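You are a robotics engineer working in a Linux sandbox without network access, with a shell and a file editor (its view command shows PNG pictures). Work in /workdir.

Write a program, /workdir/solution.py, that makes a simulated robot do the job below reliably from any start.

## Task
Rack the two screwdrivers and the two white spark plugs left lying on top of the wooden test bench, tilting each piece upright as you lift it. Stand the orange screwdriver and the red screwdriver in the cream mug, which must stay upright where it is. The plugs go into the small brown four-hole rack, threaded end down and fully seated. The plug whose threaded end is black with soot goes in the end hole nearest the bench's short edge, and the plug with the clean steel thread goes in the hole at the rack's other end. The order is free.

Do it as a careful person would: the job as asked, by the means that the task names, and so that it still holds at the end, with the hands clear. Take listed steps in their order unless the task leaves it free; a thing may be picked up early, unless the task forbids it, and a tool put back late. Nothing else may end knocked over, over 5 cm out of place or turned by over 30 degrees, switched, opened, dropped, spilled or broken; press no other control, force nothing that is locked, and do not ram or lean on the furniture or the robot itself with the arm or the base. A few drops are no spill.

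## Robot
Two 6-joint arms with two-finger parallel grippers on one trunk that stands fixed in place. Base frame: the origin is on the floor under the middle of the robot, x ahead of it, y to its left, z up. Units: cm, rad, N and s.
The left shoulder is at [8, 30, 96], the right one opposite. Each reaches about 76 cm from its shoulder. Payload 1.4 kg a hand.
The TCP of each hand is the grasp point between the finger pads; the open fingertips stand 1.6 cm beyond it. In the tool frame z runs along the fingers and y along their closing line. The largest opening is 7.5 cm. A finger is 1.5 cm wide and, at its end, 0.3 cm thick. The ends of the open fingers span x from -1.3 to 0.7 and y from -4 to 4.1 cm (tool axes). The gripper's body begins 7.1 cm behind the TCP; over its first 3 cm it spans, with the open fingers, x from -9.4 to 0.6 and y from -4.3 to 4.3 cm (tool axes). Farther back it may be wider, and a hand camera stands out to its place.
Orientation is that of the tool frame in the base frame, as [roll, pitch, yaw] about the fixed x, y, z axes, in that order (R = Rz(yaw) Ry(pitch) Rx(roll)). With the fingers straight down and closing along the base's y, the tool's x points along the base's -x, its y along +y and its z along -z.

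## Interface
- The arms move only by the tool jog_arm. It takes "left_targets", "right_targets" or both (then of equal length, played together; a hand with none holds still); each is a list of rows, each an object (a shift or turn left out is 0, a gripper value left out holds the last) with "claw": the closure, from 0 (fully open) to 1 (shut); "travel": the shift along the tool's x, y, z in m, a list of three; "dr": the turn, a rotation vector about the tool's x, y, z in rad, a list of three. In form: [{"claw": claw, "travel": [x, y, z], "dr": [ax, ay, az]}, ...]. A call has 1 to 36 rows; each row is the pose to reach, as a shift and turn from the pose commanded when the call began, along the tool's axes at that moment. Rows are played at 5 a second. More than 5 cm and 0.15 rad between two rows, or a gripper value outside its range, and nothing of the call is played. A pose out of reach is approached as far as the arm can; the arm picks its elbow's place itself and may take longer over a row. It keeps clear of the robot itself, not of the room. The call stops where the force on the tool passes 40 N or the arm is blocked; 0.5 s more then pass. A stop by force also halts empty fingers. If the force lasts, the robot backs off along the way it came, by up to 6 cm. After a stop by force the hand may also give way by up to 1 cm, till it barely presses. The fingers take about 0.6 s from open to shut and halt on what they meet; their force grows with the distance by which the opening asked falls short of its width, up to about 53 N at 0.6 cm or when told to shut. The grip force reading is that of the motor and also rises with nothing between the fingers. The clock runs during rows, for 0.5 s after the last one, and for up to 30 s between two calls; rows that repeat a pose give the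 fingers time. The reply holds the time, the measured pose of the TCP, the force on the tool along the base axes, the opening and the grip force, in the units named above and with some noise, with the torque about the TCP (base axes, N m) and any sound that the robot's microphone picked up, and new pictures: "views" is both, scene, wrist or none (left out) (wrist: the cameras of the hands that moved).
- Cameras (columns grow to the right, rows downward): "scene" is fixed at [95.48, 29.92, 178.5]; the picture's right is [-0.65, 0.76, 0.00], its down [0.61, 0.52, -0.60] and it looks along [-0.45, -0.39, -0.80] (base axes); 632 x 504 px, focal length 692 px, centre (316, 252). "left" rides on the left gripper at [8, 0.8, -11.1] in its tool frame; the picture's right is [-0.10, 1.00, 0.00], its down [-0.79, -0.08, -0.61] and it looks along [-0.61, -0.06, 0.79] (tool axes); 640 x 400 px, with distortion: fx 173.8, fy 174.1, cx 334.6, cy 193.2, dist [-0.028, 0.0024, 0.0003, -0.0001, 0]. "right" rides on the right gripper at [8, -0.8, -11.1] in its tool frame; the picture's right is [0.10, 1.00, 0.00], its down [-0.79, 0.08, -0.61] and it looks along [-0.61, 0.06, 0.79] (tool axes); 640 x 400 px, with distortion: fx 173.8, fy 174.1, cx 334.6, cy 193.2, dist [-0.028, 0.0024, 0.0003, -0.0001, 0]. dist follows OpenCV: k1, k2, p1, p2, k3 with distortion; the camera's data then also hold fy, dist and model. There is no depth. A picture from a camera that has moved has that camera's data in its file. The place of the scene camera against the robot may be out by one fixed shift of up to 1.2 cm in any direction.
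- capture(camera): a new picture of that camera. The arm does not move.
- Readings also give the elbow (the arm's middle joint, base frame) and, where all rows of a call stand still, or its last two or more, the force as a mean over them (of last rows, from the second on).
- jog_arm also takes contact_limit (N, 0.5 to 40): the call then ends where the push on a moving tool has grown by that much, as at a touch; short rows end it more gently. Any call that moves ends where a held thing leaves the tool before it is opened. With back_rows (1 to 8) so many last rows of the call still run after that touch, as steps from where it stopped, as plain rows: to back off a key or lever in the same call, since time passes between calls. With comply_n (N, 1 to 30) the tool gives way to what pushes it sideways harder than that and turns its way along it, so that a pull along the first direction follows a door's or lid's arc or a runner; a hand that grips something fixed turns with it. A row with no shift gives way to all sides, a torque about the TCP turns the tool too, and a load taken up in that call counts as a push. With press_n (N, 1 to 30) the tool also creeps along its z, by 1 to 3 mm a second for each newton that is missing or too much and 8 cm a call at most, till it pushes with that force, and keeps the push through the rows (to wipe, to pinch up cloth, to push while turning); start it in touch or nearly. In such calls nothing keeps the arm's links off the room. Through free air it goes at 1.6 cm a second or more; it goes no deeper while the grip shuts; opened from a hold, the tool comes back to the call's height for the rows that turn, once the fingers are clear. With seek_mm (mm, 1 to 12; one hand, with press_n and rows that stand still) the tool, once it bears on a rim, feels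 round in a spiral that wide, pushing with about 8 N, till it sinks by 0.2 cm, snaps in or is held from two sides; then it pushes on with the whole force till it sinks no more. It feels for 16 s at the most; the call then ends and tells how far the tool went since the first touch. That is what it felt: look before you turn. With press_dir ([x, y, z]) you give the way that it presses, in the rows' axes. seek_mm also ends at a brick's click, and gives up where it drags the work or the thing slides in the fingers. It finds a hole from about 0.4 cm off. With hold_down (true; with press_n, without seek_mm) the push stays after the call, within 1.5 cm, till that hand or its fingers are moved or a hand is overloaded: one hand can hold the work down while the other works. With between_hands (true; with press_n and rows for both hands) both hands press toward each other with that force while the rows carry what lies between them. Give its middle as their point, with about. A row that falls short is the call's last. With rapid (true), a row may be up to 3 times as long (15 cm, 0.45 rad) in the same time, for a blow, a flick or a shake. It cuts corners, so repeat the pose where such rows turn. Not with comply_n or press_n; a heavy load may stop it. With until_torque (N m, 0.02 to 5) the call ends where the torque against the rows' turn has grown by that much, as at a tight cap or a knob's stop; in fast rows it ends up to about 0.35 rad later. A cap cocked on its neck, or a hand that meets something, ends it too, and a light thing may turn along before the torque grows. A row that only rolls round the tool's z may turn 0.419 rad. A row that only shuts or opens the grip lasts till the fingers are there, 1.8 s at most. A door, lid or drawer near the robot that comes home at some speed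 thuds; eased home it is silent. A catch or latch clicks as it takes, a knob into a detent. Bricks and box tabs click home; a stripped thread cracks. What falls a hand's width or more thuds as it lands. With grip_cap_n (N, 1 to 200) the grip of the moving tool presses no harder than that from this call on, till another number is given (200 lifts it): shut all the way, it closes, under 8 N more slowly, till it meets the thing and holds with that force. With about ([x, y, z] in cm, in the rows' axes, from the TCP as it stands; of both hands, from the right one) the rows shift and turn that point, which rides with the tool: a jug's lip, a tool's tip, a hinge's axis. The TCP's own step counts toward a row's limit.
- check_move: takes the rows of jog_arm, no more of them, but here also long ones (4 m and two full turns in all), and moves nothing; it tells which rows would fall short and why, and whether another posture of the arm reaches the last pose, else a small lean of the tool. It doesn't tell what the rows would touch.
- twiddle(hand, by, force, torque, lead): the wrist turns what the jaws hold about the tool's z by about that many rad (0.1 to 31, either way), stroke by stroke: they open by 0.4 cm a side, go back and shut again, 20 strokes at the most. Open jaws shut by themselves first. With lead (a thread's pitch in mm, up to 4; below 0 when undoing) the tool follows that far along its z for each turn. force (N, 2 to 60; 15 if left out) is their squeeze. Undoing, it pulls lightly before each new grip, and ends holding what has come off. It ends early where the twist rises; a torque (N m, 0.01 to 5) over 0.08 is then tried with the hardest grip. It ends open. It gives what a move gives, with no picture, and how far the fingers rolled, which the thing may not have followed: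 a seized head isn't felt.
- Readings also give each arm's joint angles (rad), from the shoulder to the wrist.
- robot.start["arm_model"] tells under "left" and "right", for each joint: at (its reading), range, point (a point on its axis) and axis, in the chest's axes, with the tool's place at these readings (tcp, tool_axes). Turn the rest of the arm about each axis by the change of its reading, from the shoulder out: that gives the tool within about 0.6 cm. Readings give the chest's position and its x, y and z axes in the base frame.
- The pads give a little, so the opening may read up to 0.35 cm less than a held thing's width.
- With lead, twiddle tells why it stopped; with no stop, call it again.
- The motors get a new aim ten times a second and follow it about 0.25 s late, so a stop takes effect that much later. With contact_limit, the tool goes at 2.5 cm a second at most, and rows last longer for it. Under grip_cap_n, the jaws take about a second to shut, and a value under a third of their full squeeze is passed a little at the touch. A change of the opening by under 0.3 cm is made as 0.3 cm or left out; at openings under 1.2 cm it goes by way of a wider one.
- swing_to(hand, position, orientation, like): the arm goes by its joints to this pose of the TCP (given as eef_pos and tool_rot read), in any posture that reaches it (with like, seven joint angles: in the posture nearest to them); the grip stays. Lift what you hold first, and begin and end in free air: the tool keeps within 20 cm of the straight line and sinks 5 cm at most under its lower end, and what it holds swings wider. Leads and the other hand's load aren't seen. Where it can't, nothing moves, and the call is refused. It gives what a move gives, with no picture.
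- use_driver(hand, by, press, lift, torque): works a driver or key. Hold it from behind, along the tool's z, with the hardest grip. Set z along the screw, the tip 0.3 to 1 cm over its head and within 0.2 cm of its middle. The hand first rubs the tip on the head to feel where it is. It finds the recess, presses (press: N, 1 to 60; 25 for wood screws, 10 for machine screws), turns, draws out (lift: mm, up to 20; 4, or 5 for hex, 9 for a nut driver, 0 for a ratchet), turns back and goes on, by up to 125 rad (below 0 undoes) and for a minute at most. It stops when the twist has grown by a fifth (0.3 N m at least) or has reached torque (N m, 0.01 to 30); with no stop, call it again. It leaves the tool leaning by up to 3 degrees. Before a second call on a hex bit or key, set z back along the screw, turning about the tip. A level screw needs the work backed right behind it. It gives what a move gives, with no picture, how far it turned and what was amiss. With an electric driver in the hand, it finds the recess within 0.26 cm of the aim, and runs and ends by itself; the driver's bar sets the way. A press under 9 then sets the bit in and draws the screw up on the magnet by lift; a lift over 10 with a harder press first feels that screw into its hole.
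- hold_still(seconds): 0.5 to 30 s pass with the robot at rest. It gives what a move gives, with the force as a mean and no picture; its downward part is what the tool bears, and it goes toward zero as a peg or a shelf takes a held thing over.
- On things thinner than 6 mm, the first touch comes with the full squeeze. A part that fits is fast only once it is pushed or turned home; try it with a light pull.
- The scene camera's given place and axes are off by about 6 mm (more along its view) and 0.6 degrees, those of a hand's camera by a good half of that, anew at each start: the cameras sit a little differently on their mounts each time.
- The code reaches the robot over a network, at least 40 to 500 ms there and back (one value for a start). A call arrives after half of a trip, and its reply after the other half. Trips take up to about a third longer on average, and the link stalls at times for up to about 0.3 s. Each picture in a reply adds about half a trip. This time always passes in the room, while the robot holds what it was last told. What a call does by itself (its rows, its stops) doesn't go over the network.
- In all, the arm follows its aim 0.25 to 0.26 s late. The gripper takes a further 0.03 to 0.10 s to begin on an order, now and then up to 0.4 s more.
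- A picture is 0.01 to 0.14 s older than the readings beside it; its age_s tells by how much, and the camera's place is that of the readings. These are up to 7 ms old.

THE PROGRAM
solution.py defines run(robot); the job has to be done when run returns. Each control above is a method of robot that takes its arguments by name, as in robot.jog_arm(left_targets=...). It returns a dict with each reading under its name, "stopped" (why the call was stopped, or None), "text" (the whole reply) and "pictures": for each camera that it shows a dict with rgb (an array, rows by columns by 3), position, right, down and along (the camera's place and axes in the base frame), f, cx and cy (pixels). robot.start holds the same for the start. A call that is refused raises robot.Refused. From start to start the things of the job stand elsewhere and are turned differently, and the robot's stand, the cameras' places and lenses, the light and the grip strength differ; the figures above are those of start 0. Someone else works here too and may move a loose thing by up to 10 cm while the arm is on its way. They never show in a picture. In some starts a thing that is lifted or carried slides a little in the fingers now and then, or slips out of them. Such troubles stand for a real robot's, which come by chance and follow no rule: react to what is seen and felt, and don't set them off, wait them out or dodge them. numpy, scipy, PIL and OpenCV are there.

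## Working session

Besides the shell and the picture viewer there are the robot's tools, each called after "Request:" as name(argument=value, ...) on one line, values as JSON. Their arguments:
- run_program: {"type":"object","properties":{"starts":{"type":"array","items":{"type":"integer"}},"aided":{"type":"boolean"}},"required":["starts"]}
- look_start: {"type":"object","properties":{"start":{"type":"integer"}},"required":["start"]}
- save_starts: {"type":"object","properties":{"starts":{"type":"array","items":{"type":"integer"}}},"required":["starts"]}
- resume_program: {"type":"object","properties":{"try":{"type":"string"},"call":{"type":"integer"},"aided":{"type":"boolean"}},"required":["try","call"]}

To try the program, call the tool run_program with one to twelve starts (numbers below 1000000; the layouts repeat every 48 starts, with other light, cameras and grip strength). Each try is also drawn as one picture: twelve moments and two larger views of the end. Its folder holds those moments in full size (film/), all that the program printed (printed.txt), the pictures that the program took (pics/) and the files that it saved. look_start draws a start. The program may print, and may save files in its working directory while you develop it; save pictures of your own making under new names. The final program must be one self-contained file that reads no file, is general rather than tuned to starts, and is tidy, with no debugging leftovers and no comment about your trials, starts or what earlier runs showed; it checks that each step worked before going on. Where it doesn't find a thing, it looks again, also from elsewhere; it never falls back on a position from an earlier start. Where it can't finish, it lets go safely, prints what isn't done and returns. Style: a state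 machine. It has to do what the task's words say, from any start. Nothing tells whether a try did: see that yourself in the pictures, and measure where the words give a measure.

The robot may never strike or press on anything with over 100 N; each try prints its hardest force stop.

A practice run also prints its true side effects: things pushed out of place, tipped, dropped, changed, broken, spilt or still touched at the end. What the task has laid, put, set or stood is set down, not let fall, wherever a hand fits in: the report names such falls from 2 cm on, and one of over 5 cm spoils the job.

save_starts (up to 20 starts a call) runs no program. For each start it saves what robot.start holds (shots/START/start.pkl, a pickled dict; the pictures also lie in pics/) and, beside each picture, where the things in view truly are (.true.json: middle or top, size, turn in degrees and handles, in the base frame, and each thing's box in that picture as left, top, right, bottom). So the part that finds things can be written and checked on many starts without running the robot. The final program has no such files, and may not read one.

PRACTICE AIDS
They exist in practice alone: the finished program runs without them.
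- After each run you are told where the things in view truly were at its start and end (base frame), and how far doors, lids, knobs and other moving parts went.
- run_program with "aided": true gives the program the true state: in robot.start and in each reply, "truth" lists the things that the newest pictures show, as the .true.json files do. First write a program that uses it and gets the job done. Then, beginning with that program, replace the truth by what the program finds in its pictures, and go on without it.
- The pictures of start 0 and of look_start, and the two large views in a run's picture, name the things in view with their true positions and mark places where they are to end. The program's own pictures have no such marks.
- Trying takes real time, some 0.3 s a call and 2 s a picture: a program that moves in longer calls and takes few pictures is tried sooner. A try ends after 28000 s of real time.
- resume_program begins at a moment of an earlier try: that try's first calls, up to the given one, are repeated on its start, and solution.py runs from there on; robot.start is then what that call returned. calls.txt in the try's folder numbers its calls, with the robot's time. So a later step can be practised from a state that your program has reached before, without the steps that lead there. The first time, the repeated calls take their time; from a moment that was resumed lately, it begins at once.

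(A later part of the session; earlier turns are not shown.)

Request:
run_program(starts=[94,95,96,97,98,99,100,101,102,103,104,105])

```text
start 94: the program ran to its end; ended at 567 s after 245 calls; force stops 0; side effects: none; picture: runs/023_start94/film.png
truly, at the start (base frame, cm): spare spark plug middle [57.0, -11.0, 87.0], turned 1.0 degrees; fourth plug rack hole top [64.5, 7.0, 87.2], turned 0.0 degrees; short screwdriver middle [49.6, -16.5, 87.3], turned 88.0 degrees; mug middle [81.3, -23.5, 90.7], turned -106.0 degrees; short screwdriver middle [55.2, -27.2, 87.3], turned 61.0 degrees; fouled spark plug middle [45.0, -9.1, 87.0], turned 0.0 degrees; first plug rack hole top [49.5, 7.0, 87.2], turned 0.0 degrees; plug tester blast button middle [51.0, 27.2, 91.2], slid to -0.0 (shut 0.0, open 0.5); plug tester power switch middle [59.0, 25.9, 90.0], turned to -0.0 degrees (shut 0.0, open 50.0); plug tester spark button middle [67.0, 27.2, 91.2], slid to -0.0 (shut 0.0, open 0.5); hitch ball middle [72.0, 18.0, 91.4], turned 0.0 degrees
truly, at the end (base frame, cm): spare spark plug middle [64.4, 7.1, 91.3], turned 104.0 degrees; fourth plug rack hole top [64.5, 7.0, 87.2], turned 0.0 degrees; short screwdriver middle [80.9, -21.0, 94.2], turned 172.0 degrees; mug middle [81.3, -23.5, 90.7], turned -106.0 degrees; short screwdriver middle [81.9, -23.6, 94.6], turned 105.0 degrees; fouled spark plug middle [49.7, 7.0, 91.3], turned 89.0 degrees; first plug rack hole top [49.5, 7.0, 87.2], turned 0.0 degrees; plug tester blast button middle [51.0, 27.2, 91.2], slid to -0.0 (shut 0.0, open 0.5); plug tester power switch middle [59.0, 25.9, 90.0], turned to -0.0 degrees (shut 0.0, open 50.0); plug tester spark button middle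 [67.0, 27.2, 91.2], slid to -0.0 (shut 0.0, open 0.5)
truly, parts that move: plug tester blast button slides from 0 (shut) to 5 (open) mm: -0 at the start, -0 to -0 on the way, -0 at the end; plug tester power switch turns from 0 (shut) to 50 (open) degrees: -0 at the start, -0 to -0 on the way, -0 at the end; plug tester spark button slides from 0 (shut) to 5 (open) mm: -0 at the start, -0 to -0 on the way, -0 at the end; lamp tester power switch turns from 0 (shut) to 50 (open) degrees: -0 at the start, -0 to -0 on the way, -0 at the end; lamp tester circuit dial turns from 0 (shut) to 135 (open) degrees: 0 at the start, 0 to 0 on the way, 0 at the end
All four pieces are in place.

start 95: the program ran to its end; ended at 545 s after 212 calls; force stops 0; side effects: none; picture: runs/023_start95/film.png
truly, at the start (base frame, cm): spare spark plug middle [57.0, -1.0, 87.0], turned 1.0 degrees; fourth plug rack hole top [64.5, 17.0, 87.2], turned 0.0 degrees; short screwdriver middle [49.6, -6.5, 87.3], turned 88.0 degrees; mug middle [75.4, -4.1, 90.7], turned -96.0 degrees; short screwdriver middle [57.3, -18.0, 87.3], turned -141.0 degrees; fouled spark plug middle [45.0, 0.9, 87.0], turned 0.0 degrees; first plug rack hole top [49.5, 17.0, 87.2], turned 0.0 degrees; plug tester power switch middle [59.0, 35.9, 90.0], turned to -0.0 degrees (shut 0.0, open 50.0); plug tester spark button middle [67.0, 37.2, 91.2], slid to -0.0 (shut 0.0, open 0.5); hitch ball middle [72.0, 28.0, 91.4], turned 0.0 degrees; test bench spark plug drawer middle [70.0, -3.7, 73.8], slid to 0.0 (shut 0.0, open 35.9)
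truly, at the end (base frame, cm): spare spark plug middle [64.8, 17.0, 91.3], turned 45.0 degrees; fourth plug rack hole top [64.5, 17.0, 87.2], turned 0.0 degrees; short screwdriver middle [74.9, -4.0, 94.8], turned 104.0 degrees; mug middle [75.4, -4.1, 90.7], turned -96.0 degrees; short screwdriver middle [75.8, -1.0, 94.2], turned -173.0 degrees; fouled spark plug middle [49.7, 17.2, 91.3], turned 99.0 degrees; first plug rack hole top [49.5, 17.0, 87.2], turned 0.0 degrees; plug tester power switch middle [59.0, 35.9, 90.0], turned to -0.0 degrees (shut 0.0, open 50.0); plug tester spark button middle [67.0, 37.2, 91.2], slid to -0.0 (shut 0.0, open 0.5)
truly, parts that move: plug tester power switch turns from 0 (shut) to 50 (open) degrees: -0 at the start, -0 to -0 on the way, -0 at the end; plug tester spark button slides from 0 (shut) to 5 (open) mm: -0 at the start, -0 to -0 on the way, -0 at the end; test bench spark plug drawer slides from 0 (shut) to 359 (open) mm: 0 at the start, 0 to 0 on the way, 0 at the end; plug tester blast button slides from 0 (shut) to 5 (open) mm: -0 at the start, -0 to -0 on the way, -0 at the end; lamp tester power switch turns from 0 (shut) to 50 (open) degrees: -0 at the start, -0 to -0 on the way, -0 at the end; lamp tester circuit dial turns from 0 (shut) to 135 (open) degrees: 0 at the start, 0 to 0 on the way, 0 at the end
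All four pieces are in place.

start 96: the program ran to its end; ended at 318 s after 137 calls; force stops 0; side effects: none; picture: runs/023_start96/film.png
truly, at the start (base frame, cm): spare spark plug middle [57.0, -11.0, 87.0], turned 1.0 degrees; fourth plug rack hole top [64.5, 7.0, 87.2], turned 0.0 degrees; short screwdriver middle [49.6, -16.5, 87.3], turned 88.0 degrees; mug middle [78.5, -12.6, 90.7], turned 107.0 degrees; short screwdriver middle [52.8, -28.6, 87.3], turned 140.0 degrees; fouled spark plug middle [45.0, -9.1, 87.0], turned 0.0 degrees; first plug rack hole top [49.5, 7.0, 87.2], turned 0.0 degrees; plug tester power switch middle [59.0, 25.9, 90.0], turned to -0.0 degrees (shut 0.0, open 50.0); plug tester spark button middle [67.0, 27.2, 91.2], slid to -0.0 (shut 0.0, open 0.5); hitch ball middle [72.0, 18.0, 91.4], turned 0.0 degrees
truly, at the end (base frame, cm): spare spark plug middle [64.6, 7.2, 91.3], turned 106.0 degrees; fourth plug rack hole top [64.5, 7.0, 87.2], turned 0.0 degrees; short screwdriver middle [78.8, -16.3, 95.0], turned 52.0 degrees; mug middle [78.5, -12.6, 90.7], turned 107.0 degrees; short screwdriver middle [79.8, -13.2, 94.2], turned 167.0 degrees; fouled spark plug middle [49.5, 7.0, 91.3], turned 91.0 degrees; first plug rack hole top [49.5, 7.0, 87.2], turned 0.0 degrees; plug tester blast button middle [51.0, 27.2, 91.2], slid to -0.0 (shut 0.0, open 0.5); plug tester power switch middle [59.0, 25.9, 90.0], turned to -0.0 degrees (shut 0.0, open 50.0); plug tester spark button middle [67.0, 27.2, 91.2], slid to -0.0 (shut 0.0, open 0.5)
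truly, parts that move: plug tester power switch turns from 0 (shut) to 50 (open) degrees: -0 at the start, -0 to -0 on the way, -0 at the end; plug tester spark button slides from 0 (shut) to 5 (open) mm: -0 at the start, -0 to -0 on the way, -0 at the end; plug tester blast button slides from 0 (shut) to 5 (open) mm: -0 at the start, -0 to -0 on the way, -0 at the end; lamp tester power switch turns from 0 (shut) to 50 (open) degrees: -0 at the start, -0 to -0 on the way, -0 at the end; lamp tester circuit dial turns from 0 (shut) to 135 (open) degrees: 0 at the start, 0 to 0 on the way, 0 at the end
All four pieces are in place.

start 97: the program ran to its end; ended at 591 s after 257 calls; force stops 0; side effects: none; picture: runs/023_start97/film.png
truly, at the start (base frame, cm): spare spark plug middle [57.0, -1.0, 87.0], turned 1.0 degrees; fourth plug rack hole top [64.5, 17.0, 87.2], turned 0.0 degrees; short screwdriver middle [49.6, -6.5, 87.3], turned 88.0 degrees; mug middle [74.3, -9.6, 90.7], turned -136.0 degrees; short screwdriver middle [55.0, -20.2, 87.3], turned 113.0 degrees; fouled spark plug middle [45.0, 0.9, 87.0], turned 0.0 degrees; first plug rack hole top [49.5, 17.0, 87.2], turned 0.0 degrees; plug tester power switch middle [59.0, 35.9, 90.0], turned to -0.0 degrees (shut 0.0, open 50.0); plug tester spark button middle [67.0, 37.2, 91.2], slid to -0.0 (shut 0.0, open 0.5); hitch ball middle [72.0, 28.0, 91.4], turned 0.0 degrees; test bench spark plug drawer middle [70.0, -3.7, 73.8], slid to 0.0 (shut 0.0, open 35.9)
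truly, at the end (base frame, cm): spare spark plug middle [64.7, 17.0, 91.3], turned 70.0 degrees; fourth plug rack hole top [64.5, 17.0, 87.2], turned 0.0 degrees; short screwdriver middle [76.6, -7.6, 94.2], turned -37.0 degrees; mug middle [74.3, -9.6, 90.7], turned -136.0 degrees; short screwdriver middle [74.0, -9.2, 94.8], turned 115.0 degrees; fouled spark plug middle [49.6, 17.1, 91.3], turned 122.0 degrees; first plug rack hole top [49.5, 17.0, 87.2], turned 0.0 degrees; plug tester blast button middle [51.0, 37.2, 91.2], slid to -0.0 (shut 0.0, open 0.5); plug tester power switch middle [59.0, 35.9, 90.0], turned to -0.0 degrees (shut 0.0, open 50.0); plug tester spark button middle [67.0, 37.2, 91.2], slid to -0.0 (shut 0.0, open 0.5)
truly, parts that move: plug tester power switch turns from 0 (shut) to 50 (open) degrees: -0 at the start, -0 to -0 on the way, -0 at the end; plug tester spark button slides from 0 (shut) to 5 (open) mm: -0 at the start, -0 to -0 on the way, -0 at the end; test bench spark plug drawer slides from 0 (shut) to 359 (open) mm: 0 at the start, 0 to 0 on the way, 0 at the end; plug tester blast button slides from 0 (shut) to 5 (open) mm: -0 at the start, -0 to -0 on the way, -0 at the end; test bench lamp drawer slides from 0 (shut) to 359 (open) mm: 0 at the start, 0 to 0 on the way, 0 at the end; lamp tester power switch turns from 0 (shut) to 50 (open) degrees: -0 at the start, -0 to -0 on the way, -0 at the end; lamp tester circuit dial turns from 0 (shut) to 135 (open) degrees: 0 at the start, 0 to 0 on the way, 0 at the end
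carry was interrupted: stopped in row 6 (right hand): the held thing left the tool; the commanded pose is now the measured one
grip was interrupted: stopped in row 6 (right hand): the held thing left the tool; the commanded pose is now the measured one
grip was interrupted: stopped in row 6 (right hand): the held thing left the tool; the commanded pose is now the measured one
All four pieces are in place.

start 98: the program ran to its end; ended at 611 s after 214 calls; force stops 0; side effects: none; picture: runs/023_start98/film.png
truly, at the start (base frame, cm): spare spark plug middle [62.0, -1.0, 87.0], turned 1.0 degrees; fourth plug rack hole top [69.5, 17.0, 87.2], turned 0.0 degrees; short screwdriver middle [54.6, -6.5, 87.3], turned 88.0 degrees; mug middle [74.9, -16.5, 90.7], turned -82.0 degrees; short screwdriver middle [58.2, -17.8, 87.3], turned 22.0 degrees; fouled spark plug middle [50.0, 0.9, 87.0], turned 0.0 degrees; first plug rack hole top [54.5, 17.0, 87.2], turned 0.0 degrees; plug tester power switch middle [64.0, 35.9, 90.0], turned to -0.0 degrees (shut 0.0, open 50.0); plug tester spark button middle [72.0, 37.2, 91.2], slid to -0.0 (shut 0.0, open 0.5); hitch ball middle [77.0, 28.0, 91.4], turned 0.0 degrees
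truly, at the end (base frame, cm): spare spark plug middle [69.6, 17.2, 91.3], turned 54.0 degrees; fourth plug rack hole top [69.5, 17.0, 87.2], turned 0.0 degrees; short screwdriver middle [76.1, -16.1, 95.1], turned 97.0 degrees; mug middle [74.9, -16.5, 90.7], turned -82.0 degrees; short screwdriver middle [74.8, -13.5, 94.2], turned 56.0 degrees; fouled spark plug middle [54.3, 16.9, 91.3], turned 140.0 degrees; first plug rack hole top [54.5, 17.0, 87.2], turned 0.0 degrees
truly, parts that move: plug tester power switch turns from 0 (shut) to 50 (open) degrees: -0 at the start, -0 to -0 on the way, -0 at the end; plug tester spark button slides from 0 (shut) to 5 (open) mm: -0 at the start, -0 to -0 on the way, -0 at the end; plug tester blast button slides from 0 (shut) to 5 (open) mm: -0 at the start, -0 to -0 on the way, -0 at the end; test bench spark plug drawer slides from 0 (shut) to 359 (open) mm: 0 at the start, 0 to 0 on the way, 0 at the end; test bench lamp drawer slides from 0 (shut) to 359 (open) mm: 0 at the start, 0 to 0 on the way, 0 at the end; lamp tester power switch turns from 0 (shut) to 50 (open) degrees: -0 at the start, -0 to -0 on the way, -0 at the end; lamp tester circuit dial turns from 0 (shut) to 135 (open) degrees: 0 at the start, 0 to 0 on the way, 0 at the end
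grip was interrupted: stopped in row 6 (left hand): the held thing left the tool; the commanded pose is now the measured one
grip was interrupted: stopped in row 6 (right hand): the held thing left the tool; the commanded pose is now the measured one
All four pieces are in place.

start 99: the program ran to its end; ended at 613 s after 234 calls; force stops 0; side effects: none; picture: runs/023_start99/film.png
truly, at the start (base frame, cm): spare spark plug middle [57.0, -1.0, 87.0], turned 1.0 degrees; fourth plug rack hole top [64.5, 17.0, 87.2], turned 0.0 degrees; short screwdriver middle [49.6, -6.5, 87.3], turned 88.0 degrees; mug middle [67.2, 6.0, 90.7], turned -70.0 degrees; short screwdriver middle [58.2, -14.3, 87.3], turned -76.0 degrees; fouled spark plug middle [45.0, 0.9, 87.0], turned 0.0 degrees; first plug rack hole top [49.5, 17.0, 87.2], turned 0.0 degrees; plug tester blast button middle [51.0, 37.2, 91.2], slid to -0.0 (shut 0.0, open 0.5); plug tester spark button middle [67.0, 37.2, 91.2], slid to -0.0 (shut 0.0, open 0.5); hitch ball middle [72.0, 28.0, 91.4], turned 0.0 degrees; test bench spark plug drawer middle [70.0, -3.7, 73.8], slid to 0.0 (shut 0.0, open 35.9)
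truly, at the end (base frame, cm): spare spark plug middle [64.5, 17.1, 91.3], turned -54.0 degrees; fourth plug rack hole top [64.5, 17.0, 87.2], turned 0.0 degrees; short screwdriver middle [67.9, 7.6, 94.3], turned 96.0 degrees; mug middle [67.2, 6.1, 90.7], turned -70.0 degrees; short screwdriver middle [65.2, 6.6, 94.7], turned 138.0 degrees; fouled spark plug middle [49.5, 17.0, 91.3], turned 130.0 degrees; first plug rack hole top [49.5, 17.0, 87.2], turned 0.0 degrees; plug tester blast button middle [51.0, 37.2, 91.2], slid to -0.0 (shut 0.0, open 0.5); plug tester power switch middle [59.0, 35.9, 90.0], turned to -0.0 degrees (shut 0.0, open 50.0); plug tester spark button middle [67.0, 37.2, 91.2], slid to -0.0 (shut 0.0, open 0.5)
truly, parts that move: plug tester blast button slides from 0 (shut) to 5 (open) mm: -0 at the start, -0 to -0 on the way, -0 at the end; plug tester spark button slides from 0 (shut) to 5 (open) mm: -0 at the start, -0 to -0 on the way, -0 at the end; test bench spark plug drawer slides from 0 (shut) to 359 (open) mm: 0 at the start, 0 to 0 on the way, 0 at the end; plug tester power switch turns from 0 (shut) to 50 (open) degrees: -0 at the start, -0 to -0 on the way, -0 at the end; test bench lamp drawer slides from 0 (shut) to 359 (open) mm: 0 at the start, 0 to 0 on the way, 0 at the end; lamp tester circuit dial turns from 0 (shut) to 135 (open) degrees: 0 at the start, 0 to 0 on the way, 0 at the end; lamp tester power switch turns from 0 (shut) to 50 (open) degrees: -0 at the start, -0 to -0 on the way, -0 at the end
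the clean plug has shifted in the fingers
All four pieces are in place.

start 100: the program ran to its end; ended at 583 s after 243 calls; force stops 0; side effects: none; picture: runs/023_start100/film.png
truly, at the start (base frame, cm): spare spark plug middle [57.0, -6.0, 87.0], turned 1.0 degrees; fourth plug rack hole top [64.5, 12.0, 87.2], turned 0.0 degrees; short screwdriver middle [49.6, -11.5, 87.3], turned 88.0 degrees; mug middle [71.1, -4.3, 90.7], turned 132.0 degrees; short screwdriver middle [58.4, -23.9, 87.3], turned -78.0 degrees; fouled spark plug middle [45.0, -4.1, 87.0], turned 0.0 degrees; first plug rack hole top [49.5, 12.0, 87.2], turned 0.0 degrees; plug tester blast button middle [51.0, 32.2, 91.2], slid to -0.0 (shut 0.0, open 0.5); plug tester power switch middle [59.0, 30.9, 90.0], turned to -0.0 degrees (shut 0.0, open 50.0); plug tester spark button middle [67.0, 32.2, 91.2], slid to -0.0 (shut 0.0, open 0.5); hitch ball middle [72.0, 23.0, 91.4], turned 0.0 degrees; test bench lamp drawer middle [70.0, -8.7, 63.3], slid to 0.0 (shut 0.0, open 35.9)
truly, at the end (base frame, cm): spare spark plug middle [64.5, 12.2, 91.3], turned 55.0 degrees; fourth plug rack hole top [64.5, 12.0, 87.2], turned 0.0 degrees; short screwdriver middle [71.4, -4.6, 94.2], turned -96.0 degrees; mug middle [71.1, -4.3, 90.7], turned 131.0 degrees; short screwdriver middle [72.5, -7.4, 94.6], turned 121.0 degrees; fouled spark plug middle [49.5, 12.2, 91.3], turned 90.0 degrees; first plug rack hole top [49.5, 12.0, 87.2], turned 0.0 degrees; plug tester blast button middle [51.0, 32.2, 91.2], slid to -0.0 (shut 0.0, open 0.5); plug tester power switch middle [59.0, 30.9, 90.0], turned to -0.0 degrees (shut 0.0, open 50.0); plug tester spark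 button middle [67.0, 32.2, 91.2], slid to -0.0 (shut 0.0, open 0.5)
truly, parts that move: plug tester blast button slides from 0 (shut) to 5 (open) mm: -0 at the start, -0 to -0 on the way, -0 at the end; plug tester power switch turns from 0 (shut) to 50 (open) degrees: -0 at the start, -0 to -0 on the way, -0 at the end; plug tester spark button slides from 0 (shut) to 5 (open) mm: -0 at the start, -0 to -0 on the way, -0 at the end; test bench lamp drawer slides from 0 (shut) to 359 (open) mm: 0 at the start, 0 to 0 on the way, 0 at the end; lamp tester power switch turns from 0 (shut) to 50 (open) degrees: -0 at the start, -0 to -0 on the way, -0 at the end; lamp tester circuit dial turns from 0 (shut) to 135 (open) degrees: 0 at the start, 0 to 0 on the way, 0 at the end
grip was interrupted: stopped in row 7 (right hand): the held thing left the tool; the commanded pose is now the measured one
the sooty plug stopped 0.3 cm short
All four pieces are in place.

start 101: the program ran to its end; ended at 528 s after 225 calls; force stops 0; side effects: none; picture: runs/023_start101/film.png
truly, at the start (base frame, cm): spare spark plug middle [57.0, -21.0, 87.0], turned 1.0 degrees; fourth plug rack hole top [64.5, -3.0, 87.2], turned 0.0 degrees; short screwdriver middle [49.6, -26.5, 87.3], turned 88.0 degrees; mug middle [82.8, -17.5, 90.7], turned 66.0 degrees; short screwdriver middle [56.6, -39.5, 87.3], turned 118.0 degrees; fouled spark plug middle [45.0, -19.1, 87.0], turned 0.0 degrees; first plug rack hole top [49.5, -3.0, 87.2], turned 0.0 degrees; plug tester blast button middle [51.0, 17.2, 91.2], slid to -0.0 (shut 0.0, open 0.5); plug tester power switch middle [59.0, 15.9, 90.0], turned to -0.0 degrees (shut 0.0, open 50.0); plug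 tester spark button middle [67.0, 17.2, 91.2], slid to -0.0 (shut 0.0, open 0.5); test bench spark plug drawer middle [70.0, -23.7, 73.8], slid to 0.0 (shut 0.0, open 35.9)
truly, at the end (base frame, cm): spare spark plug middle [64.7, -2.8, 91.3], turned 113.0 degrees; fourth plug rack hole top [64.5, -3.0, 87.2], turned 0.0 degrees; short screwdriver middle [82.0, -20.5, 94.3], turned -119.0 degrees; mug middle [82.8, -17.5, 90.7], turned 66.0 degrees; short screwdriver middle [81.2, -17.6, 94.7], turned -134.0 degrees; fouled spark plug middle [49.6, -3.0, 91.3], turned 90.0 degrees; first plug rack hole top [49.5, -3.0, 87.2], turned 0.0 degrees; plug tester blast button middle [51.0, 17.2, 91.2], slid to -0.0 (shut 0.0, open 0.5); plug tester power switch middle [59.0, 15.9, 90.0], turned to -0.0 degrees (shut 0.0, open 50.0)
truly, parts that move: plug tester blast button slides from 0 (shut) to 5 (open) mm: -0 at the start, -0 to -0 on the way, -0 at the end; plug tester power switch turns from 0 (shut) to 50 (open) degrees: -0 at the start, -0 to -0 on the way, -0 at the end; plug tester spark button slides from 0 (shut) to 5 (open) mm: -0 at the start, -0 to -0 on the way, -0 at the end; test bench spark plug drawer slides from 0 (shut) to 359 (open) mm: 0 at the start, 0 to 0 on the way, 0 at the end; lamp tester power switch turns from 0 (shut) to 50 (open) degrees: -0 at the start, -0 to -0 on the way, -0 at the end; lamp tester circuit dial turns from 0 (shut) to 135 (open) degrees: 0 at the start, 0 to 0 on the way, 0 at the end; test bench lamp drawer slides from 0 (shut) to 359 (open) mm: 0 at the start, 0 to 0 on the way, 0 at the end
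grip was interrupted: stopped in row 6 (right hand): the held thing left the tool; the commanded pose is now the measured one
carry was interrupted: stopped in row 12 (right hand): the held thing left the tool; the commanded pose is now the measured one
carry was interrupted: stopped in row 6 (right hand): the held thing left the tool; the commanded pose is now the measured one
All four pieces are in place.

start 102: the program ran to its end; ended at 554 s after 232 calls; force stops 0; side effects: none; picture: runs/023_start102/film.png
truly, at the start (base frame, cm): spare spark plug middle [57.0, -1.0, 87.0], turned 1.0 degrees; fourth plug rack hole top [64.5, 17.0, 87.2], turned 0.0 degrees; short screwdriver middle [49.6, -6.5, 87.3], turned 88.0 degrees; mug middle [77.2, -12.8, 90.7], turned 98.0 degrees; short screwdriver middle [55.7, -13.1, 87.3], turned 92.0 degrees; fouled spark plug middle [45.0, 0.9, 87.0], turned 0.0 degrees; first plug rack hole top [49.5, 17.0, 87.2], turned 0.0 degrees; plug tester blast button middle [51.0, 37.2, 91.2], slid to -0.0 (shut 0.0, open 0.5); plug tester power switch middle [59.0, 35.9, 90.0], turned to -0.0 degrees (shut 0.0, open 50.0); plug tester spark button middle [67.0, 37.2, 91.2], slid to -0.0 (shut 0.0, open 0.5); hitch ball middle [72.0, 28.0, 91.4], turned 0.0 degrees; test bench spark plug drawer middle [70.0, -3.7, 73.8], slid to 0.0 (shut 0.0, open 35.9)
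truly, at the end (base frame, cm): spare spark plug middle [64.8, 16.9, 91.3], turned 49.0 degrees; fourth plug rack hole top [64.5, 17.0, 87.2], turned 0.0 degrees; short screwdriver middle [77.9, -13.5, 94.3], turned 145.0 degrees; mug middle [77.2, -12.8, 90.7], turned 99.0 degrees; short screwdriver middle [76.3, -16.0, 95.0], turned 120.0 degrees; fouled spark plug middle [49.6, 17.1, 91.3], turned 102.0 degrees; first plug rack hole top [49.5, 17.0, 87.2], turned 0.0 degrees; plug tester blast button middle [51.0, 37.2, 91.2], slid to -0.0 (shut 0.0, open 0.5); plug tester power switch middle [59.0, 35.9, 90.0], turned to -0.0 degrees (shut 0.0, open 50.0); plug tester spark button middle [67.0, 37.2, 91.2], slid to -0.0 (shut 0.0, open 0.5)
truly, parts that move: plug tester blast button slides from 0 (shut) to 5 (open) mm: -0 at the start, -0 to -0 on the way, -0 at the end; plug tester power switch turns from 0 (shut) to 50 (open) degrees: -0 at the start, -0 to -0 on the way, -0 at the end; plug tester spark button slides from 0 (shut) to 5 (open) mm: -0 at the start, -0 to -0 on the way, -0 at the end; test bench spark plug drawer slides from 0 (shut) to 359 (open) mm: 0 at the start, 0 to 0 on the way, 0 at the end; lamp tester circuit dial turns from 0 (shut) to 135 (open) degrees: 0 at the start, 0 to 0 on the way, 0 at the end
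All four pieces are in place.

start 103: the program ran to its end; ended at 491 s after 212 calls; force stops 0; side effects: none; picture: runs/023_start103/film.png
truly, at the start (base frame, cm): spare spark plug middle [57.0, -1.0, 87.0], turned 1.0 degrees; fourth plug rack hole top [64.5, 17.0, 87.2], turned 0.0 degrees; short screwdriver middle [49.6, -6.5, 87.3], turned 88.0 degrees; mug middle [69.2, 1.5, 90.7], turned 168.0 degrees; short screwdriver middle [57.2, -17.7, 87.3], turned -21.0 degrees; fouled spark plug middle [45.0, 0.9, 87.0], turned 0.0 degrees; first plug rack hole top [49.5, 17.0, 87.2], turned 0.0 degrees; plug tester blast button middle [51.0, 37.2, 91.2], slid to -0.0 (shut 0.0, open 0.5); plug tester power switch middle [59.0, 35.9, 90.0], turned to -0.0 degrees (shut 0.0, open 50.0); plug tester spark button middle [67.0, 37.2, 91.2], slid to -0.0 (shut 0.0, open 0.5); hitch ball middle [72.0, 28.0, 91.4], turned 0.0 degrees; test bench spark plug drawer middle [70.0, -3.7, 73.8], slid to 0.0 (shut 0.0, open 35.9)
truly, at the end (base frame, cm): spare spark plug middle [64.7, 17.0, 91.3], turned 114.0 degrees; fourth plug rack hole top [64.5, 17.0, 87.2], turned 0.0 degrees; short screwdriver middle [72.7, 2.0, 94.9], turned 54.0 degrees; mug middle [69.3, 1.5, 90.7], turned 168.0 degrees; short screwdriver middle [70.4, 0.2, 94.2], turned 120.0 degrees; fouled spark plug middle [49.6, 17.2, 91.3], turned 134.0 degrees; first plug rack hole top [49.5, 17.0, 87.2], turned 0.0 degrees; plug tester blast button middle [51.0, 37.2, 91.2], slid to -0.0 (shut 0.0, open 0.5); plug tester power switch middle [59.0, 35.9, 90.0], turned to -0.0 degrees (shut 0.0, open 50.0); plug tester spark button middle [67.0, 37.2, 91.2], slid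 to -0.0 (shut 0.0, open 0.5)
truly, parts that move: plug tester blast button slides from 0 (shut) to 5 (open) mm: -0 at the start, -0 to -0 on the way, -0 at the end; plug tester power switch turns from 0 (shut) to 50 (open) degrees: -0 at the start, -0 to -0 on the way, -0 at the end; plug tester spark button slides from 0 (shut) to 5 (open) mm: -0 at the start, -0 to -0 on the way, -0 at the end; test bench spark plug drawer slides from 0 (shut) to 359 (open) mm: 0 at the start, 0 to 0 on the way, 0 at the end; lamp tester power switch turns from 0 (shut) to 50 (open) degrees: -0 at the start, -0 to -0 on the way, -0 at the end; lamp tester circuit dial turns from 0 (shut) to 135 (open) degrees: 0 at the start, 0 to 0 on the way, 0 at the end
All four pieces are in place.

start 104: the program ran to its end; ended at 511 s after 204 calls; force stops 0; side effects: none; picture: runs/023_start104/film.png
truly, at the start (base frame, cm): spare spark plug middle [62.0, -1.0, 87.0], turned 1.0 degrees; fourth plug rack hole top [69.5, 17.0, 87.2], turned 0.0 degrees; short screwdriver middle [54.6, -6.5, 87.3], turned 88.0 degrees; mug middle [76.0, -0.5, 90.7], turned 69.0 degrees; short screwdriver middle [56.9, -17.9, 87.3], turned 91.0 degrees; fouled spark plug middle [50.0, 0.9, 87.0], turned 0.0 degrees; first plug rack hole top [54.5, 17.0, 87.2], turned 0.0 degrees; plug tester power switch middle [64.0, 35.9, 90.0], turned to -0.0 degrees (shut 0.0, open 50.0); plug tester spark button middle [72.0, 37.2, 91.2], slid to -0.0 (shut 0.0, open 0.5); hitch ball middle [77.0, 28.0, 91.4], turned 0.0 degrees
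truly, at the end (base frame, cm): spare spark plug middle [69.8, 17.1, 91.3], turned 2.0 degrees; fourth plug rack hole top [69.5, 17.0, 87.2], turned 0.0 degrees; short screwdriver middle [74.1, -0.7, 95.0], turned 100.0 degrees; mug middle [76.0, -0.5, 90.7], turned 69.0 degrees; short screwdriver middle [76.5, -2.9, 94.3], turned 54.0 degrees; fouled spark plug middle [54.5, 17.1, 91.3], turned 134.0 degrees; first plug rack hole top [54.5, 17.0, 87.2], turned 0.0 degrees
truly, parts that move: plug tester power switch turns from 0 (shut) to 50 (open) degrees: -0 at the start, -0 to -0 on the way, -0 at the end; plug tester spark button slides from 0 (shut) to 5 (open) mm: -0 at the start, -0 to -0 on the way, -0 at the end; plug tester blast button slides from 0 (shut) to 5 (open) mm: -0 at the start, -0 to -0 on the way, -0 at the end; test bench spark plug drawer slides from 0 (shut) to 359 (open) mm: 0 at the start, 0 to 0 on the way, 0 at the end; test bench lamp drawer slides from 0 (shut) to 359 (open) mm: 0 at the start, 0 to 0 on the way, 0 at the end; lamp tester power switch turns from 0 (shut) to 50 (open) degrees: -0 at the start, -0 to -0 on the way, -0 at the end; lamp tester circuit dial turns from 0 (shut) to 135 (open) degrees: 0 at the start, 0 to 0 on the way, 0 at the end
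All four pieces are in place.

start 105: the program ran to its end; ended at 639 s after 225 calls; force stops 0; side effects: none; picture: runs/023_start105/film.png
truly, at the start (base frame, cm): spare spark plug middle [57.0, -1.0, 87.0], turned 1.0 degrees; fourth plug rack hole top [64.5, 17.0, 87.2], turned 0.0 degrees; short screwdriver middle [49.6, -6.5, 87.3], turned 88.0 degrees; mug middle [74.6, -6.0, 90.7], turned 155.0 degrees; short screwdriver middle [53.5, -18.6, 87.3], turned 84.0 degrees; fouled spark plug middle [45.0, 0.9, 87.0], turned 0.0 degrees; first plug rack hole top [49.5, 17.0, 87.2], turned 0.0 degrees; plug tester blast button middle [51.0, 37.2, 91.2], slid to -0.0 (shut 0.0, open 0.5); plug tester power switch middle [59.0, 35.9, 90.0], turned to -0.0 degrees (shut 0.0, open 50.0); plug tester spark button middle [67.0, 37.2, 91.2], slid to -0.0 (shut 0.0, open 0.5); hitch ball middle [72.0, 28.0, 91.4], turned 0.0 degrees; test bench spark plug drawer middle [70.0, -3.7, 73.8], slid to 0.0 (shut 0.0, open 35.9)
truly, at the end (base frame, cm): spare spark plug middle [64.7, 17.1, 91.3], turned 53.0 degrees; fourth plug rack hole top [64.5, 17.0, 87.2], turned 0.0 degrees; short screwdriver middle [76.7, -8.5, 94.4], turned 117.0 degrees; mug middle [74.6, -6.0, 90.7], turned 155.0 degrees; short screwdriver middle [75.0, -6.2, 94.2], turned 49.0 degrees; fouled spark plug middle [49.6, 17.3, 91.3], turned 101.0 degrees; first plug rack hole top [49.5, 17.0, 87.2], turned 0.0 degrees; plug tester blast button middle [51.0, 37.2, 91.2], slid to -0.0 (shut 0.0, open 0.5); plug tester power switch middle [59.0, 35.9, 90.0], turned to -0.0 degrees (shut 0.0, open 50.0); plug tester spark button middle [67.0, 37.2, 91.2], slid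 to -0.0 (shut 0.0, open 0.5)
truly, parts that move: plug tester blast button slides from 0 (shut) to 5 (open) mm: -0 at the start, -0 to -0 on the way, -0 at the end; plug tester power switch turns from 0 (shut) to 50 (open) degrees: -0 at the start, -0 to -0 on the way, -0 at the end; plug tester spark button slides from 0 (shut) to 5 (open) mm: -0 at the start, -0 to -0 on the way, -0 at the end; test bench spark plug drawer slides from 0 (shut) to 359 (open) mm: 0 at the start, 0 to 0 on the way, 0 at the end; lamp tester power switch turns from 0 (shut) to 50 (open) degrees: -0 at the start, -0 to -0 on the way, -0 at the end; lamp tester circuit dial turns from 0 (shut) to 135 (open) degrees: 0 at the start, 0 to 0 on the way, 0 at the end
All four pieces are in place.
```

```bash
cd /workdir; ls runs/023_start94 runs/023_start94/film; cmp solution.py runs/023_start94/solution.py && echo same; python - <<'E'
import cv2,glob,numpy as np,json,re
ims=[]
for s in range(94,106):
    f=sorted(glob.glob(f'/workdir/runs/023_start{s}/pics/*_scene.png'))[-1]
    im=cv2.imread(f); im=im[130:470,30:500].copy()
    cv2.putText(im,str(s),(5,22),0,0.7,(0,255,0),2); ims.append(im)
cv2.imwrite('/tmp/ends.png',np.vstack([np.hstack(ims[i:i+4]) for i in (0,4,8)]))
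E
sed -n 330,700p solution.py
```

```text
runs/023_start94:
calls.txt
film
film.png
pics
printed.txt
solution.py

runs/023_start94/film:
00_0s.png
01_92s.png
02_159s.png
03_209s.png
04_314s.png
05_360s.png
06_409s.png
07_459s.png
08_498s.png
09_516s.png
10_540s.png
11_567s.png
same
        corners = GRID[[0, 0, -1, -1], [0, -1, 0, -1]]
        cells = cell_of(self.camera.on_plane(self.camera.at(scene_pose).project(corners), BENCH))
        self.warp = cv2.getPerspectiveTransform(corners[:, :2].astype(np.float32), cells.astype(np.float32))
        self.eye = scene_pose[:3, 3]

    def compare(self, band, patch, poses, with_scene=False):
        """For each pose: the correlation, its significance and the normal equations for a nudge."""
        rays, seen, weight, share = patch
        rays = rays @ np.swapaxes(poses[:, :3, :3], 1, 2)
        rays *= (BENCH - poses[:, None, 2:3, 3]) / np.minimum(rays[..., 2:], -0.3)
        points = poses[:, None, :3, 3] + rays
        cells = cv2.perspectiveTransform(np.ascontiguousarray(points[..., :2]), self.warp)
        known, slopes = (sample(image, cells) for image in self.layers[band])
        weight = (weight * known[..., 2] * share)[..., None] * GRAIN_WEIGHTS[band]
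        known = known[..., :2]
        match = (weight * seen * known).sum((1, 2)) / np.sqrt(
            (weight * seen ** 2).sum((1, 2)) * (weight * known ** 2).sum((1, 2)) + 1e-9)

        def sensitivity(ray):
            gx, gy = slopes[..., :2], slopes[..., 2:]
            gz = -(gx * ray[..., 0:1] + gy * ray[..., 1:2]) / np.minimum(ray[..., 2:], -1e-3)
            slope = np.stack([gx, gy, gz], -1)
            return np.concatenate([np.cross(ray[:, :, None], slope), slope], -1).reshape(len(poses), -1, 6)

        jacobian = sensitivity(rays)
        if with_scene:
            jacobian = np.concatenate([jacobian, -sensitivity(points - self.eye)], -1)
        gain = np.clip(match, 0.3, 1)[:, None, None]
        error = (seen - gain * known).reshape(len(poses), -1, 1)
        weighted = jacobian * (weight.reshape(error.shape) / (1 + error ** 2 / 4))
        information = 0.8 * gain * np.swapaxes(weighted, 1, 2) @ jacobian
        return match, match * np.sqrt(weight.sum((1, 2))), information, (weighted * error).sum(1)

    @staticmethod
    def patch(camera, layers, band, count):
        """Some of the wood that a camera sees: its rays, pattern, weights and independent share."""
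        values = layers[band].reshape(-1, 3)
        usable = np.flatnonzero(values[:, 2] > 0.2)
        if len(usable) < 400:
            return None
        chosen = np.random.default_rng(0).choice(usable, min(count, len(usable)), replace=False)
        rays = (GRID.reshape(-1, 3)[chosen] - camera.eye) @ camera.pose[:3, :3]
        share = len(usable) * (CELL / (5 * GRAIN_BANDS[band][0])) ** 2 / len(chosen)
        return rays, values[chosen, :2], values[chosen, 2], share

    def locate(self, camera, covariance, blockers, significant):
        """The pose that fits a picture and what it tells of both cameras' nudges; None if none fits."""
        prior = np.linalg.inv(covariance)
        lost = np.trace(covariance[:3, :3]) > 0.03 ** 2
        steps = np.random.default_rng(1).multivariate_normal(np.zeros(6), covariance, 60 if lost else 8)
        steps[0] = 0
        poses = nudged(camera.pose, steps)
        layers, laid_from = grain(camera, blockers), camera
        for band, count, keep in ((0, 500, 14), (1, 1500, 4), (2, 4000, 1), (2, 8000, 1))[0 if lost else 1:]:
            if lost and len(poses) == 1:
                laid_from = camera.at(poses[0])
                layers = grain(laid_from, blockers)
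            patch = self.patch(laid_from, layers, band, count)
            if patch is None:
                return None
            for _ in range(8):
                _, significance, information, pull = self.compare(band, patch, poses)
                off = nudge_between(camera.pose, poses)
                poses = nudged(poses, np.linalg.solve(information + prior, (pull - off @ prior)[..., None])[..., 0])
            poses = poses[np.argsort(dot(off @ prior, off) - significance * np.abs(significance))[:keep]]
        match, significance, information, pull = self.compare(2, patch, poses, with_scene=True)
        if match[0] < 0.42 or significance[0] < significant:
            return None
        return poses[0], information[0], pull[0]


FINGER_BACK = np.array([(0.56, 4.06, 1.48), (0.55, 4.13, 1.17), (0.54, 4.33, 0.15), (0.53, 4.50, -0.88),
                        (0.51, 4.89, -1.91), (0.50, 5.35, -2.94), (0.49, 5.80, -3.97), (0.47, 6.24, -4.99)])
FINGER_BELLY = np.array([(-0.86, 3.86, 1.48), (-1.19, 3.86, 1.07), (-2.00, 3.86, 0.25), (-2.67, 3.86, -0.78),
                         (-3.36, 3.86, -1.81), (-3.99, 3.86, -2.83)])


def finger_shift(camera, light):
    """How far a hand camera sits from its stated place, told by the outline of the open fingers.

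    The camera's pose is in the tool frame, and light is the log brightness with the bench behind.
    """
    def contrast(shifts):
        total = 0
        for mirror, (edge, outward) in itertools.product((1, -1), ((FINGER_BACK, 1), (FINGER_BELLY, -1))):
            corners = camera.project(edge * [1, mirror, 1] - shifts[:, None])
            steps = np.diff(corners, axis=1)
            normals = unit(steps)[..., ::-1] * [1, -1] * mirror * outward
            for part in (0.17, 0.5, 0.83):
                pixels = corners[:, :-1] + part * steps
                total = total + (sample(image, pixels + normals) - sample(image, pixels - normals)).sum(1)
        return total

    shift = np.zeros(3)
    for sigma, spread in ((2.0, 0.4), (0.7, 0.1)):
        image = blur(light, sigma)
        shift, _ = climb(contrast, shift, [spread] * 3, count=240)
    return shift


class Calibration:
    """A Kalman filter for the scene camera's pose and for what the arms' readings leave out."""

    PARTS = {"offset": [0.03] * 6, "sag": [0.012] * 6, "play": [0.003] * 6,
             "camera turn": [0.006] * 3, "camera shift": [0.35] * 3, "base shift": [0.15] * 3}
    SCENE_SPREAD = [0.008] * 3 + [1.0] * 3
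    PICTURE_NOISE = np.diag([0.001] * 3 + [0.04] * 3 + [0.0] * 6) ** 2
    FAR_OFF = np.diag([0.04] * 3 + [1.0] * 3) ** 2

    def __init__(self, scene, mounts):
        self.map, self.mounts = BenchMap(scene), mounts
        spread, self.index = list(self.SCENE_SPREAD), {}
        for side, (part, sigmas) in itertools.product(SIDES, self.PARTS.items()):
            self.index[side, part] = np.arange(len(sigmas)) + len(spread)
            spread += sigmas
        self.state, self.covariance = np.zeros(len(spread)), np.diag(spread) ** 2
        self.seen_at = {side: np.zeros(6) for side in SIDES}

    def part(self, side, name):
        return self.state[self.index[side, name]]

    def scene_pose(self):
        return nudged(self.map.camera.pose, self.state[:6])

    def freeze_scene(self):
        """Keep the scene camera's pose from now on, so that places once measured stay valid."""
        self.absorb(np.eye(6, len(self.state)), np.diag(1e4 / np.diag(self.covariance)[:6]), np.zeros(6))

    def play_left(self, side, q):
        """The share of the joints' play that still holds this far from the last picture."""
        return np.exp(-length(q - self.seen_at[side]) / 0.8)

    def joint_error(self, side, q):
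        return (self.part(side, "offset") + self.part(side, "sag") * joint_load(side, q)
                + self.part(side, "play") * self.play_left(side, q)[..., None])

    def chain(self, side, q):
        """The true chain of an arm whose joints read q."""
        tool, points, axes = chain(side, q + self.joint_error(side, q))
        shift = self.part(side, "base shift")
        return shifted(tool, shift), points + shift, axes

    def joints(self, side, pose):
        """What the joints read when the tool truly has this pose."""
        true = solve(side, shifted(pose, -self.part(side, "base shift")))
        q = true - self.joint_error(side, true - self.part(side, "offset"))
        return np.where(true[..., 2:3] > ELBOW_BEND + 0.1, q, true)

    def camera_pose(self, side, q):
        """A hand camera's true pose, and how a change of the state would nudge it."""
        tool, points, axes = self.chain(side, q)
        mount = np.concatenate([self.part(side, "camera turn"), self.part(side, "camera shift")])
        pose = tool @ nudged(self.mounts[side], mount)
        joints = np.hstack([axes, np.cross(axes, pose[:3, 3] - points)]).T
        turned, nothing = tool[:3, :3], np.zeros((3, 3))
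        effects = {"offset": joints, "sag": joints * joint_load(side, q), "play": joints,
                   "camera turn": np.vstack([turned, nothing]), "camera shift": np.vstack([nothing, turned]),
                   "base shift": np.vstack([nothing, np.eye(3)])}
        jacobian = np.zeros((6, len(self.state)))
        for part, effect in effects.items():
            jacobian[:, self.index[side, part]] = effect
        return pose, jacobian

    def absorb(self, jacobian, information, pull):
        spread = self.covariance @ jacobian.T
        gain = spread @ np.linalg.inv(np.eye(len(pull)) + information @ jacobian @ spread)
        self.state = self.state + gain @ pull
        self.covariance = self.covariance - gain @ information @ spread.T
        self.covariance = (self.covariance + self.covariance.T) / 2

    def see_fingers(self, cameras):
        side = cameras[0].name
        light = np.mean([np.log(camera.rgb[..., 0] + 20) for camera in cameras], 0)
        shift = finger_shift(cameras[0].at(self.mounts[side]), light)
        jacobian = np.zeros((3, len(self.state)))
        jacobian[:, self.index[side, "camera shift"]] = np.eye(3)
        jacobian[:, self.index[side, "camera turn"]] = skew(self.mounts[side][:3, 3] + UP)
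        information = np.eye(3) / 0.05 ** 2
        self.absorb(jacobian, information, information @ (shift - jacobian @ self.state))

    def see_bench(self, camera, q, blockers=NOTHING):
        """Learn from a hand camera's picture taken at readings q; tells whether the grain matched."""
        side = camera.name
        play, kept = self.index[side, "play"], self.play_left(side, q)
        self.state[play] *= kept
        self.covariance[play] *= kept
        self.covariance[:, play] *= kept
        self.covariance[play, play] += (1 - kept ** 2) * np.square(self.PARTS["play"])
        self.seen_at[side] = q
        expected, jacobian = self.camera_pose(side, q)
        doubt = jacobian @ self.covariance @ jacobian.T + self.PICTURE_NOISE[:6, :6] + self.covariance[:6, :6]
        found = (self.map.locate(camera.at(expected), 2 * doubt, blockers, 6)
                 or self.map.locate(camera.at(expected), 2 * doubt + self.FAR_OFF, blockers, 14))
        if found is None:
            return False
        pose, information, pull = found
        off = nudge_between(expected, pose)
        if off @ np.linalg.solve(doubt, off) > 30:
            self.covariance[play, play] += max(0.012, length(off[:3])) ** 2
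        pull = pull + information[:, :6] @ off
        soften = np.linalg.inv(np.eye(12) + information @ self.PICTURE_NOISE)
        self.absorb(np.vstack([jacobian, np.eye(6, len(self.state))]), soften @ information, soften @ pull)
        self.map.place(self.scene_pose())
        return True


# ----------------------------------------------------------------------------------------------
# Finding things in pictures
# ----------------------------------------------------------------------------------------------

RED, ORANGE, WHITE, METAL, CREAM = range(5)


def ramp(value, none, full):
    return np.clip((value - none) / (full - none), 0, 1)


def wood_colour(cameras):
    """The bench top's colour as this camera renders it, from pictures whose pose is known."""
    middle = GRID[75:225:3, 150:350:3]
    colours = np.concatenate([sample(camera.rgb, camera.project(middle))[camera.shows(middle)]
                              for camera in cameras])
    return np.median(colours, 0)


class View:
    """A placed camera's picture, read against the wood's colour, and the spheres that may block it."""

    def __init__(self, camera, wood):
        self.camera, self.blockers = camera, NOTHING
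        self.shade = (camera.rgb / wood.mean()).astype(np.float32)
        self.light = np.log(self.shade.mean(2) + 0.1)
        red, green, blue = np.moveaxis(np.log((blur(camera.rgb, 0.6) + 8) / (wood + 8)), -1, 0)
        warm, yellow = red - green, green - blue
        pale = -(warm + yellow) / np.log((wood[0] + 8) / (wood[2] + 8))
        self.looks = np.dstack([
            ramp(warm, 0.2, 0.5) * ramp(yellow, 0.05, -0.1),
            ramp(warm, 0.08, 0.24) * ramp(yellow, -0.06, 0.08) * ramp(red, -0.7, -0.3),
            ramp(pale, 0.3, 0.6) * ramp(blue, 0.35, 0.8),
            ramp(pale, 0.15, 0.55),
            ramp(warm, -0.04, -0.14) * ramp(blue, -0.4, 0.1)]).astype(np.float32)

    def behind(self, spheres):
        """This view with more in the way; what lies right at the camera is the camera itself."""
        view = copy.copy(self)
        view.blockers = np.r_[self.blockers, spheres[length(spheres[:, :3] - self.camera.eye) > spheres[:, 3] + 3.5]]
        return view

    def pixel_size(self, points):
        return length(points - self.camera.eye) / self.camera.focal[0]

    def clear(self, points):
        """Which of these points the camera can see."""
        return self.camera.frames(points) & unblocked(self.camera.eye, points, self.blockers)


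class Shape:
    """A round thing along z from its lower end: parts of (from, to, radius, radius, look, weight)."""

    def __init__(self, parts, step):
        self.parts, self.colour = parts, max(parts, key=lambda part: part[5])[4]
        limbs, ends = [], []
        for i, (low, high, first, last, look, weight) in enumerate(parts):
            count = max(2, round((high - low) / step))
            for share, side in itertools.product((np.arange(count) + 0.5) / count, (-1, 1)):
                radius = first + share * (last - first)
                limbs.append((low + share * (high - low), radius, radius, side * np.pi / 2, 0, look, weight, i))
            below = parts[i - 1][3] if i else 0
            above = parts[i + 1][2] if i + 1 < len(parts) else 0
            for height, radius, other, outward in ((low, first, below, -1), (high, last, above, 1)):
                for angle in (-0.6, 0, 0.6) if other < radius or look == WHITE else ():
                    ends.append((height, radius, other, angle, outward, look, weight, i))
        columns = np.array(limbs + ends).T
        self.height, self.radius, self.other, self.angle, self.outward, look, self.weight, part = columns
        self.look, self.in_part = look.astype(int), part == np.arange(len(parts))[:, None]

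    def outline(self, poses, eye):
        """Points on the edges that an eye sees, and the directions that lead out of each part there."""
        axis = poses[:, None, :3, 2]
        centres = poses[:, None, :3, 3] + self.height[:, None] * axis
        toward = unit(eye - centres)
        tilt = dot(toward, axis)
        side = unit(np.cross(axis, toward))
        facing = tilt * self.outward > 0
        radius = np.where(facing, self.radius, np.maximum(self.radius, self.other))
        front = np.where(facing & (self.other == 0), -1, 1) * np.cos(self.angle)
        points = centres + radius[..., None] * (front[..., None] * np.cross(side, axis)
                                                + np.sin(self.angle)[:, None] * side)
        lengthwise = self.outward[:, None] * unit(axis - tilt[..., None] * toward)
        return points, np.where(self.outward[:, None] == 0, np.sign(self.angle)[:, None] * side, lengthwise)

    def evidence(self, view, poses, reach):
        """For each pose and edge point: how the looks change across it, and how sharp an edge it is."""
        points, normals = self.outline(poses, view.camera.eye)
        reach = np.maximum(reach, 1.1 * view.pixel_size(points))
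        inner = view.camera.project(points - normals * np.minimum(reach, self.radius)[..., None])
        outer = view.camera.project(points + normals * reach[..., None])
        looks = (sample(view.looks, inner) - sample(view.looks, outer))[:, np.arange(len(self.look)), self.look]
        return looks, np.log1p(length(sample(view.shade, inner) - sample(view.shade, outer)) / 0.2)

    def visible(self, view, pose):
        """The edge points' shares of the whole outline, 0 for those that are hidden."""
        return self.weight / self.weight.sum() * view.clear(self.outline(pose[None], view.camera.eye)[0][0])

    def quality(self, view, pose, seen):
        """How well all the parts stand out: about 1 for the thing itself; what is hidden counts as 0.6."""
        clues = self.evidence(view, pose[None], 0.3)[0][0] + 0.4 * self.evidence(view, pose[None], 0.0)[1][0]
        shares = self.in_part @ seen
        parts = self.in_part @ (seen * clues) / np.maximum(shares, 1e-6)
        return 0.6 * np.exp(np.log(np.maximum(parts, 0.05) / 0.6) @ shares)


PLUG = Shape([(0.1, 2.0, 0.69, 0.69, METAL, 1.0), (2.0, 3.0, 0.95, 0.95, METAL, 1.0),
              (3.0, 4.0, 1.15, 1.15, METAL, 0.6), (4.0, 7.3, 0.69, 0.48, WHITE, 1.3),
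              (7.3, 8.25, 0.26, 0.26, METAL, 0.5)], 0.5)
DRIVERS = {look: Shape([(0.0, 6.8, 0.25, 0.3, METAL, 0.9), (6.8, 16.75, 1.4, 1.4, look, 1.0)], 1.1)
           for look in (RED, ORANGE)}
MUG_RADIUS, MUG_HEIGHT, MUG_BORE, MUG_FLOOR = 3.9, 9.5, 3.5, 1.0
HANDLE_ARC = np.array([(5.2, -1.5), (6.3, -2.1), (7.1, -3.3), (7.2, -4.6), (6.8, -5.9), (5.8, -6.8)])


def varied(pose, pivot, steps):
    """A thing's pose after shifts along its own axes and tilts about a point on its z axis."""
    turns = turn_of(np.c_[steps[:, 3:], np.zeros(len(steps))])
    return pose @ pose_of(turns, steps[:, :3] + pivot * (UP - turns[..., 2]))


def fit(shape, views, pose, pivot, spread, in_sight=0.55):
    """The pose near this one that the views bear out best, and its quality, for which that share has to be in sight."""
    spread = np.array(spread, float)
    free = np.flatnonzero(spread)
    views = [(view, shape.visible(view, pose)) for view in views if view.pixel_size(pose[:3, 3]) < 0.3]
    views = [(view, seen) for view, seen in views if seen.sum() > 0.25]
    if not views:
        return pose, 0.0

    def poses_for(draws):
        return varied(pose, pivot, draws @ np.diag(spread)[free])

    def score(draws):
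        total = -0.02 * dot(draws, draws)
        for view, weight in views:
            looks, edges = shape.evidence(view, poses_for(draws), reach)
            total = total + (looks * (2.0 if reach else 0.5) + edges) @ weight
        return total

    best = np.zeros(len(free))
    for reach, scale in ((0.4, 1.0), (0.0, 0.3)):
        best, _ = climb(score, best, np.full(len(free), scale), rounds=7, count=96)
    found = poses_for(best[None])[0]
    quality = sum(shape.quality(view, found, seen) * seen.sum() for view, seen in views)
    return found, quality / max(sum(seen.sum() for _, seen in views), in_sight)


def fit_held(shape, views, pose, pivot):
    """The pose of a piece between the fingers, which may have slid along them or along itself."""
    spread = np.array([0.6, 0.05, 0.6, 0.01, 0.03])
    views = [(view, shape.visible(view, pose) * (1 + np.abs(shape.outward))) for view in views]

    def score(draws, reach=0.0):
        total = -0.02 * dot(draws, draws)
        for view, weight in views:
            looks, edges = shape.evidence(view, varied(pose, pivot, draws * spread), reach)
            total = total + (looks * (shape.look == shape.colour) + edges) @ weight
        return total

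    slides = np.stack(combinations(np.linspace(-3.6, 3.6, 25), [0], np.linspace(-3.6, 3.6, 37), [0], [0]), -1)
    best, _ = climb(score, slides[score(slides, 0.15).argmax()], [0.3, 1.0, 0.2, 1.0, 0.7], rounds=7, count=96)
    return varied(pose, pivot, best[None] * spread)[0]
```

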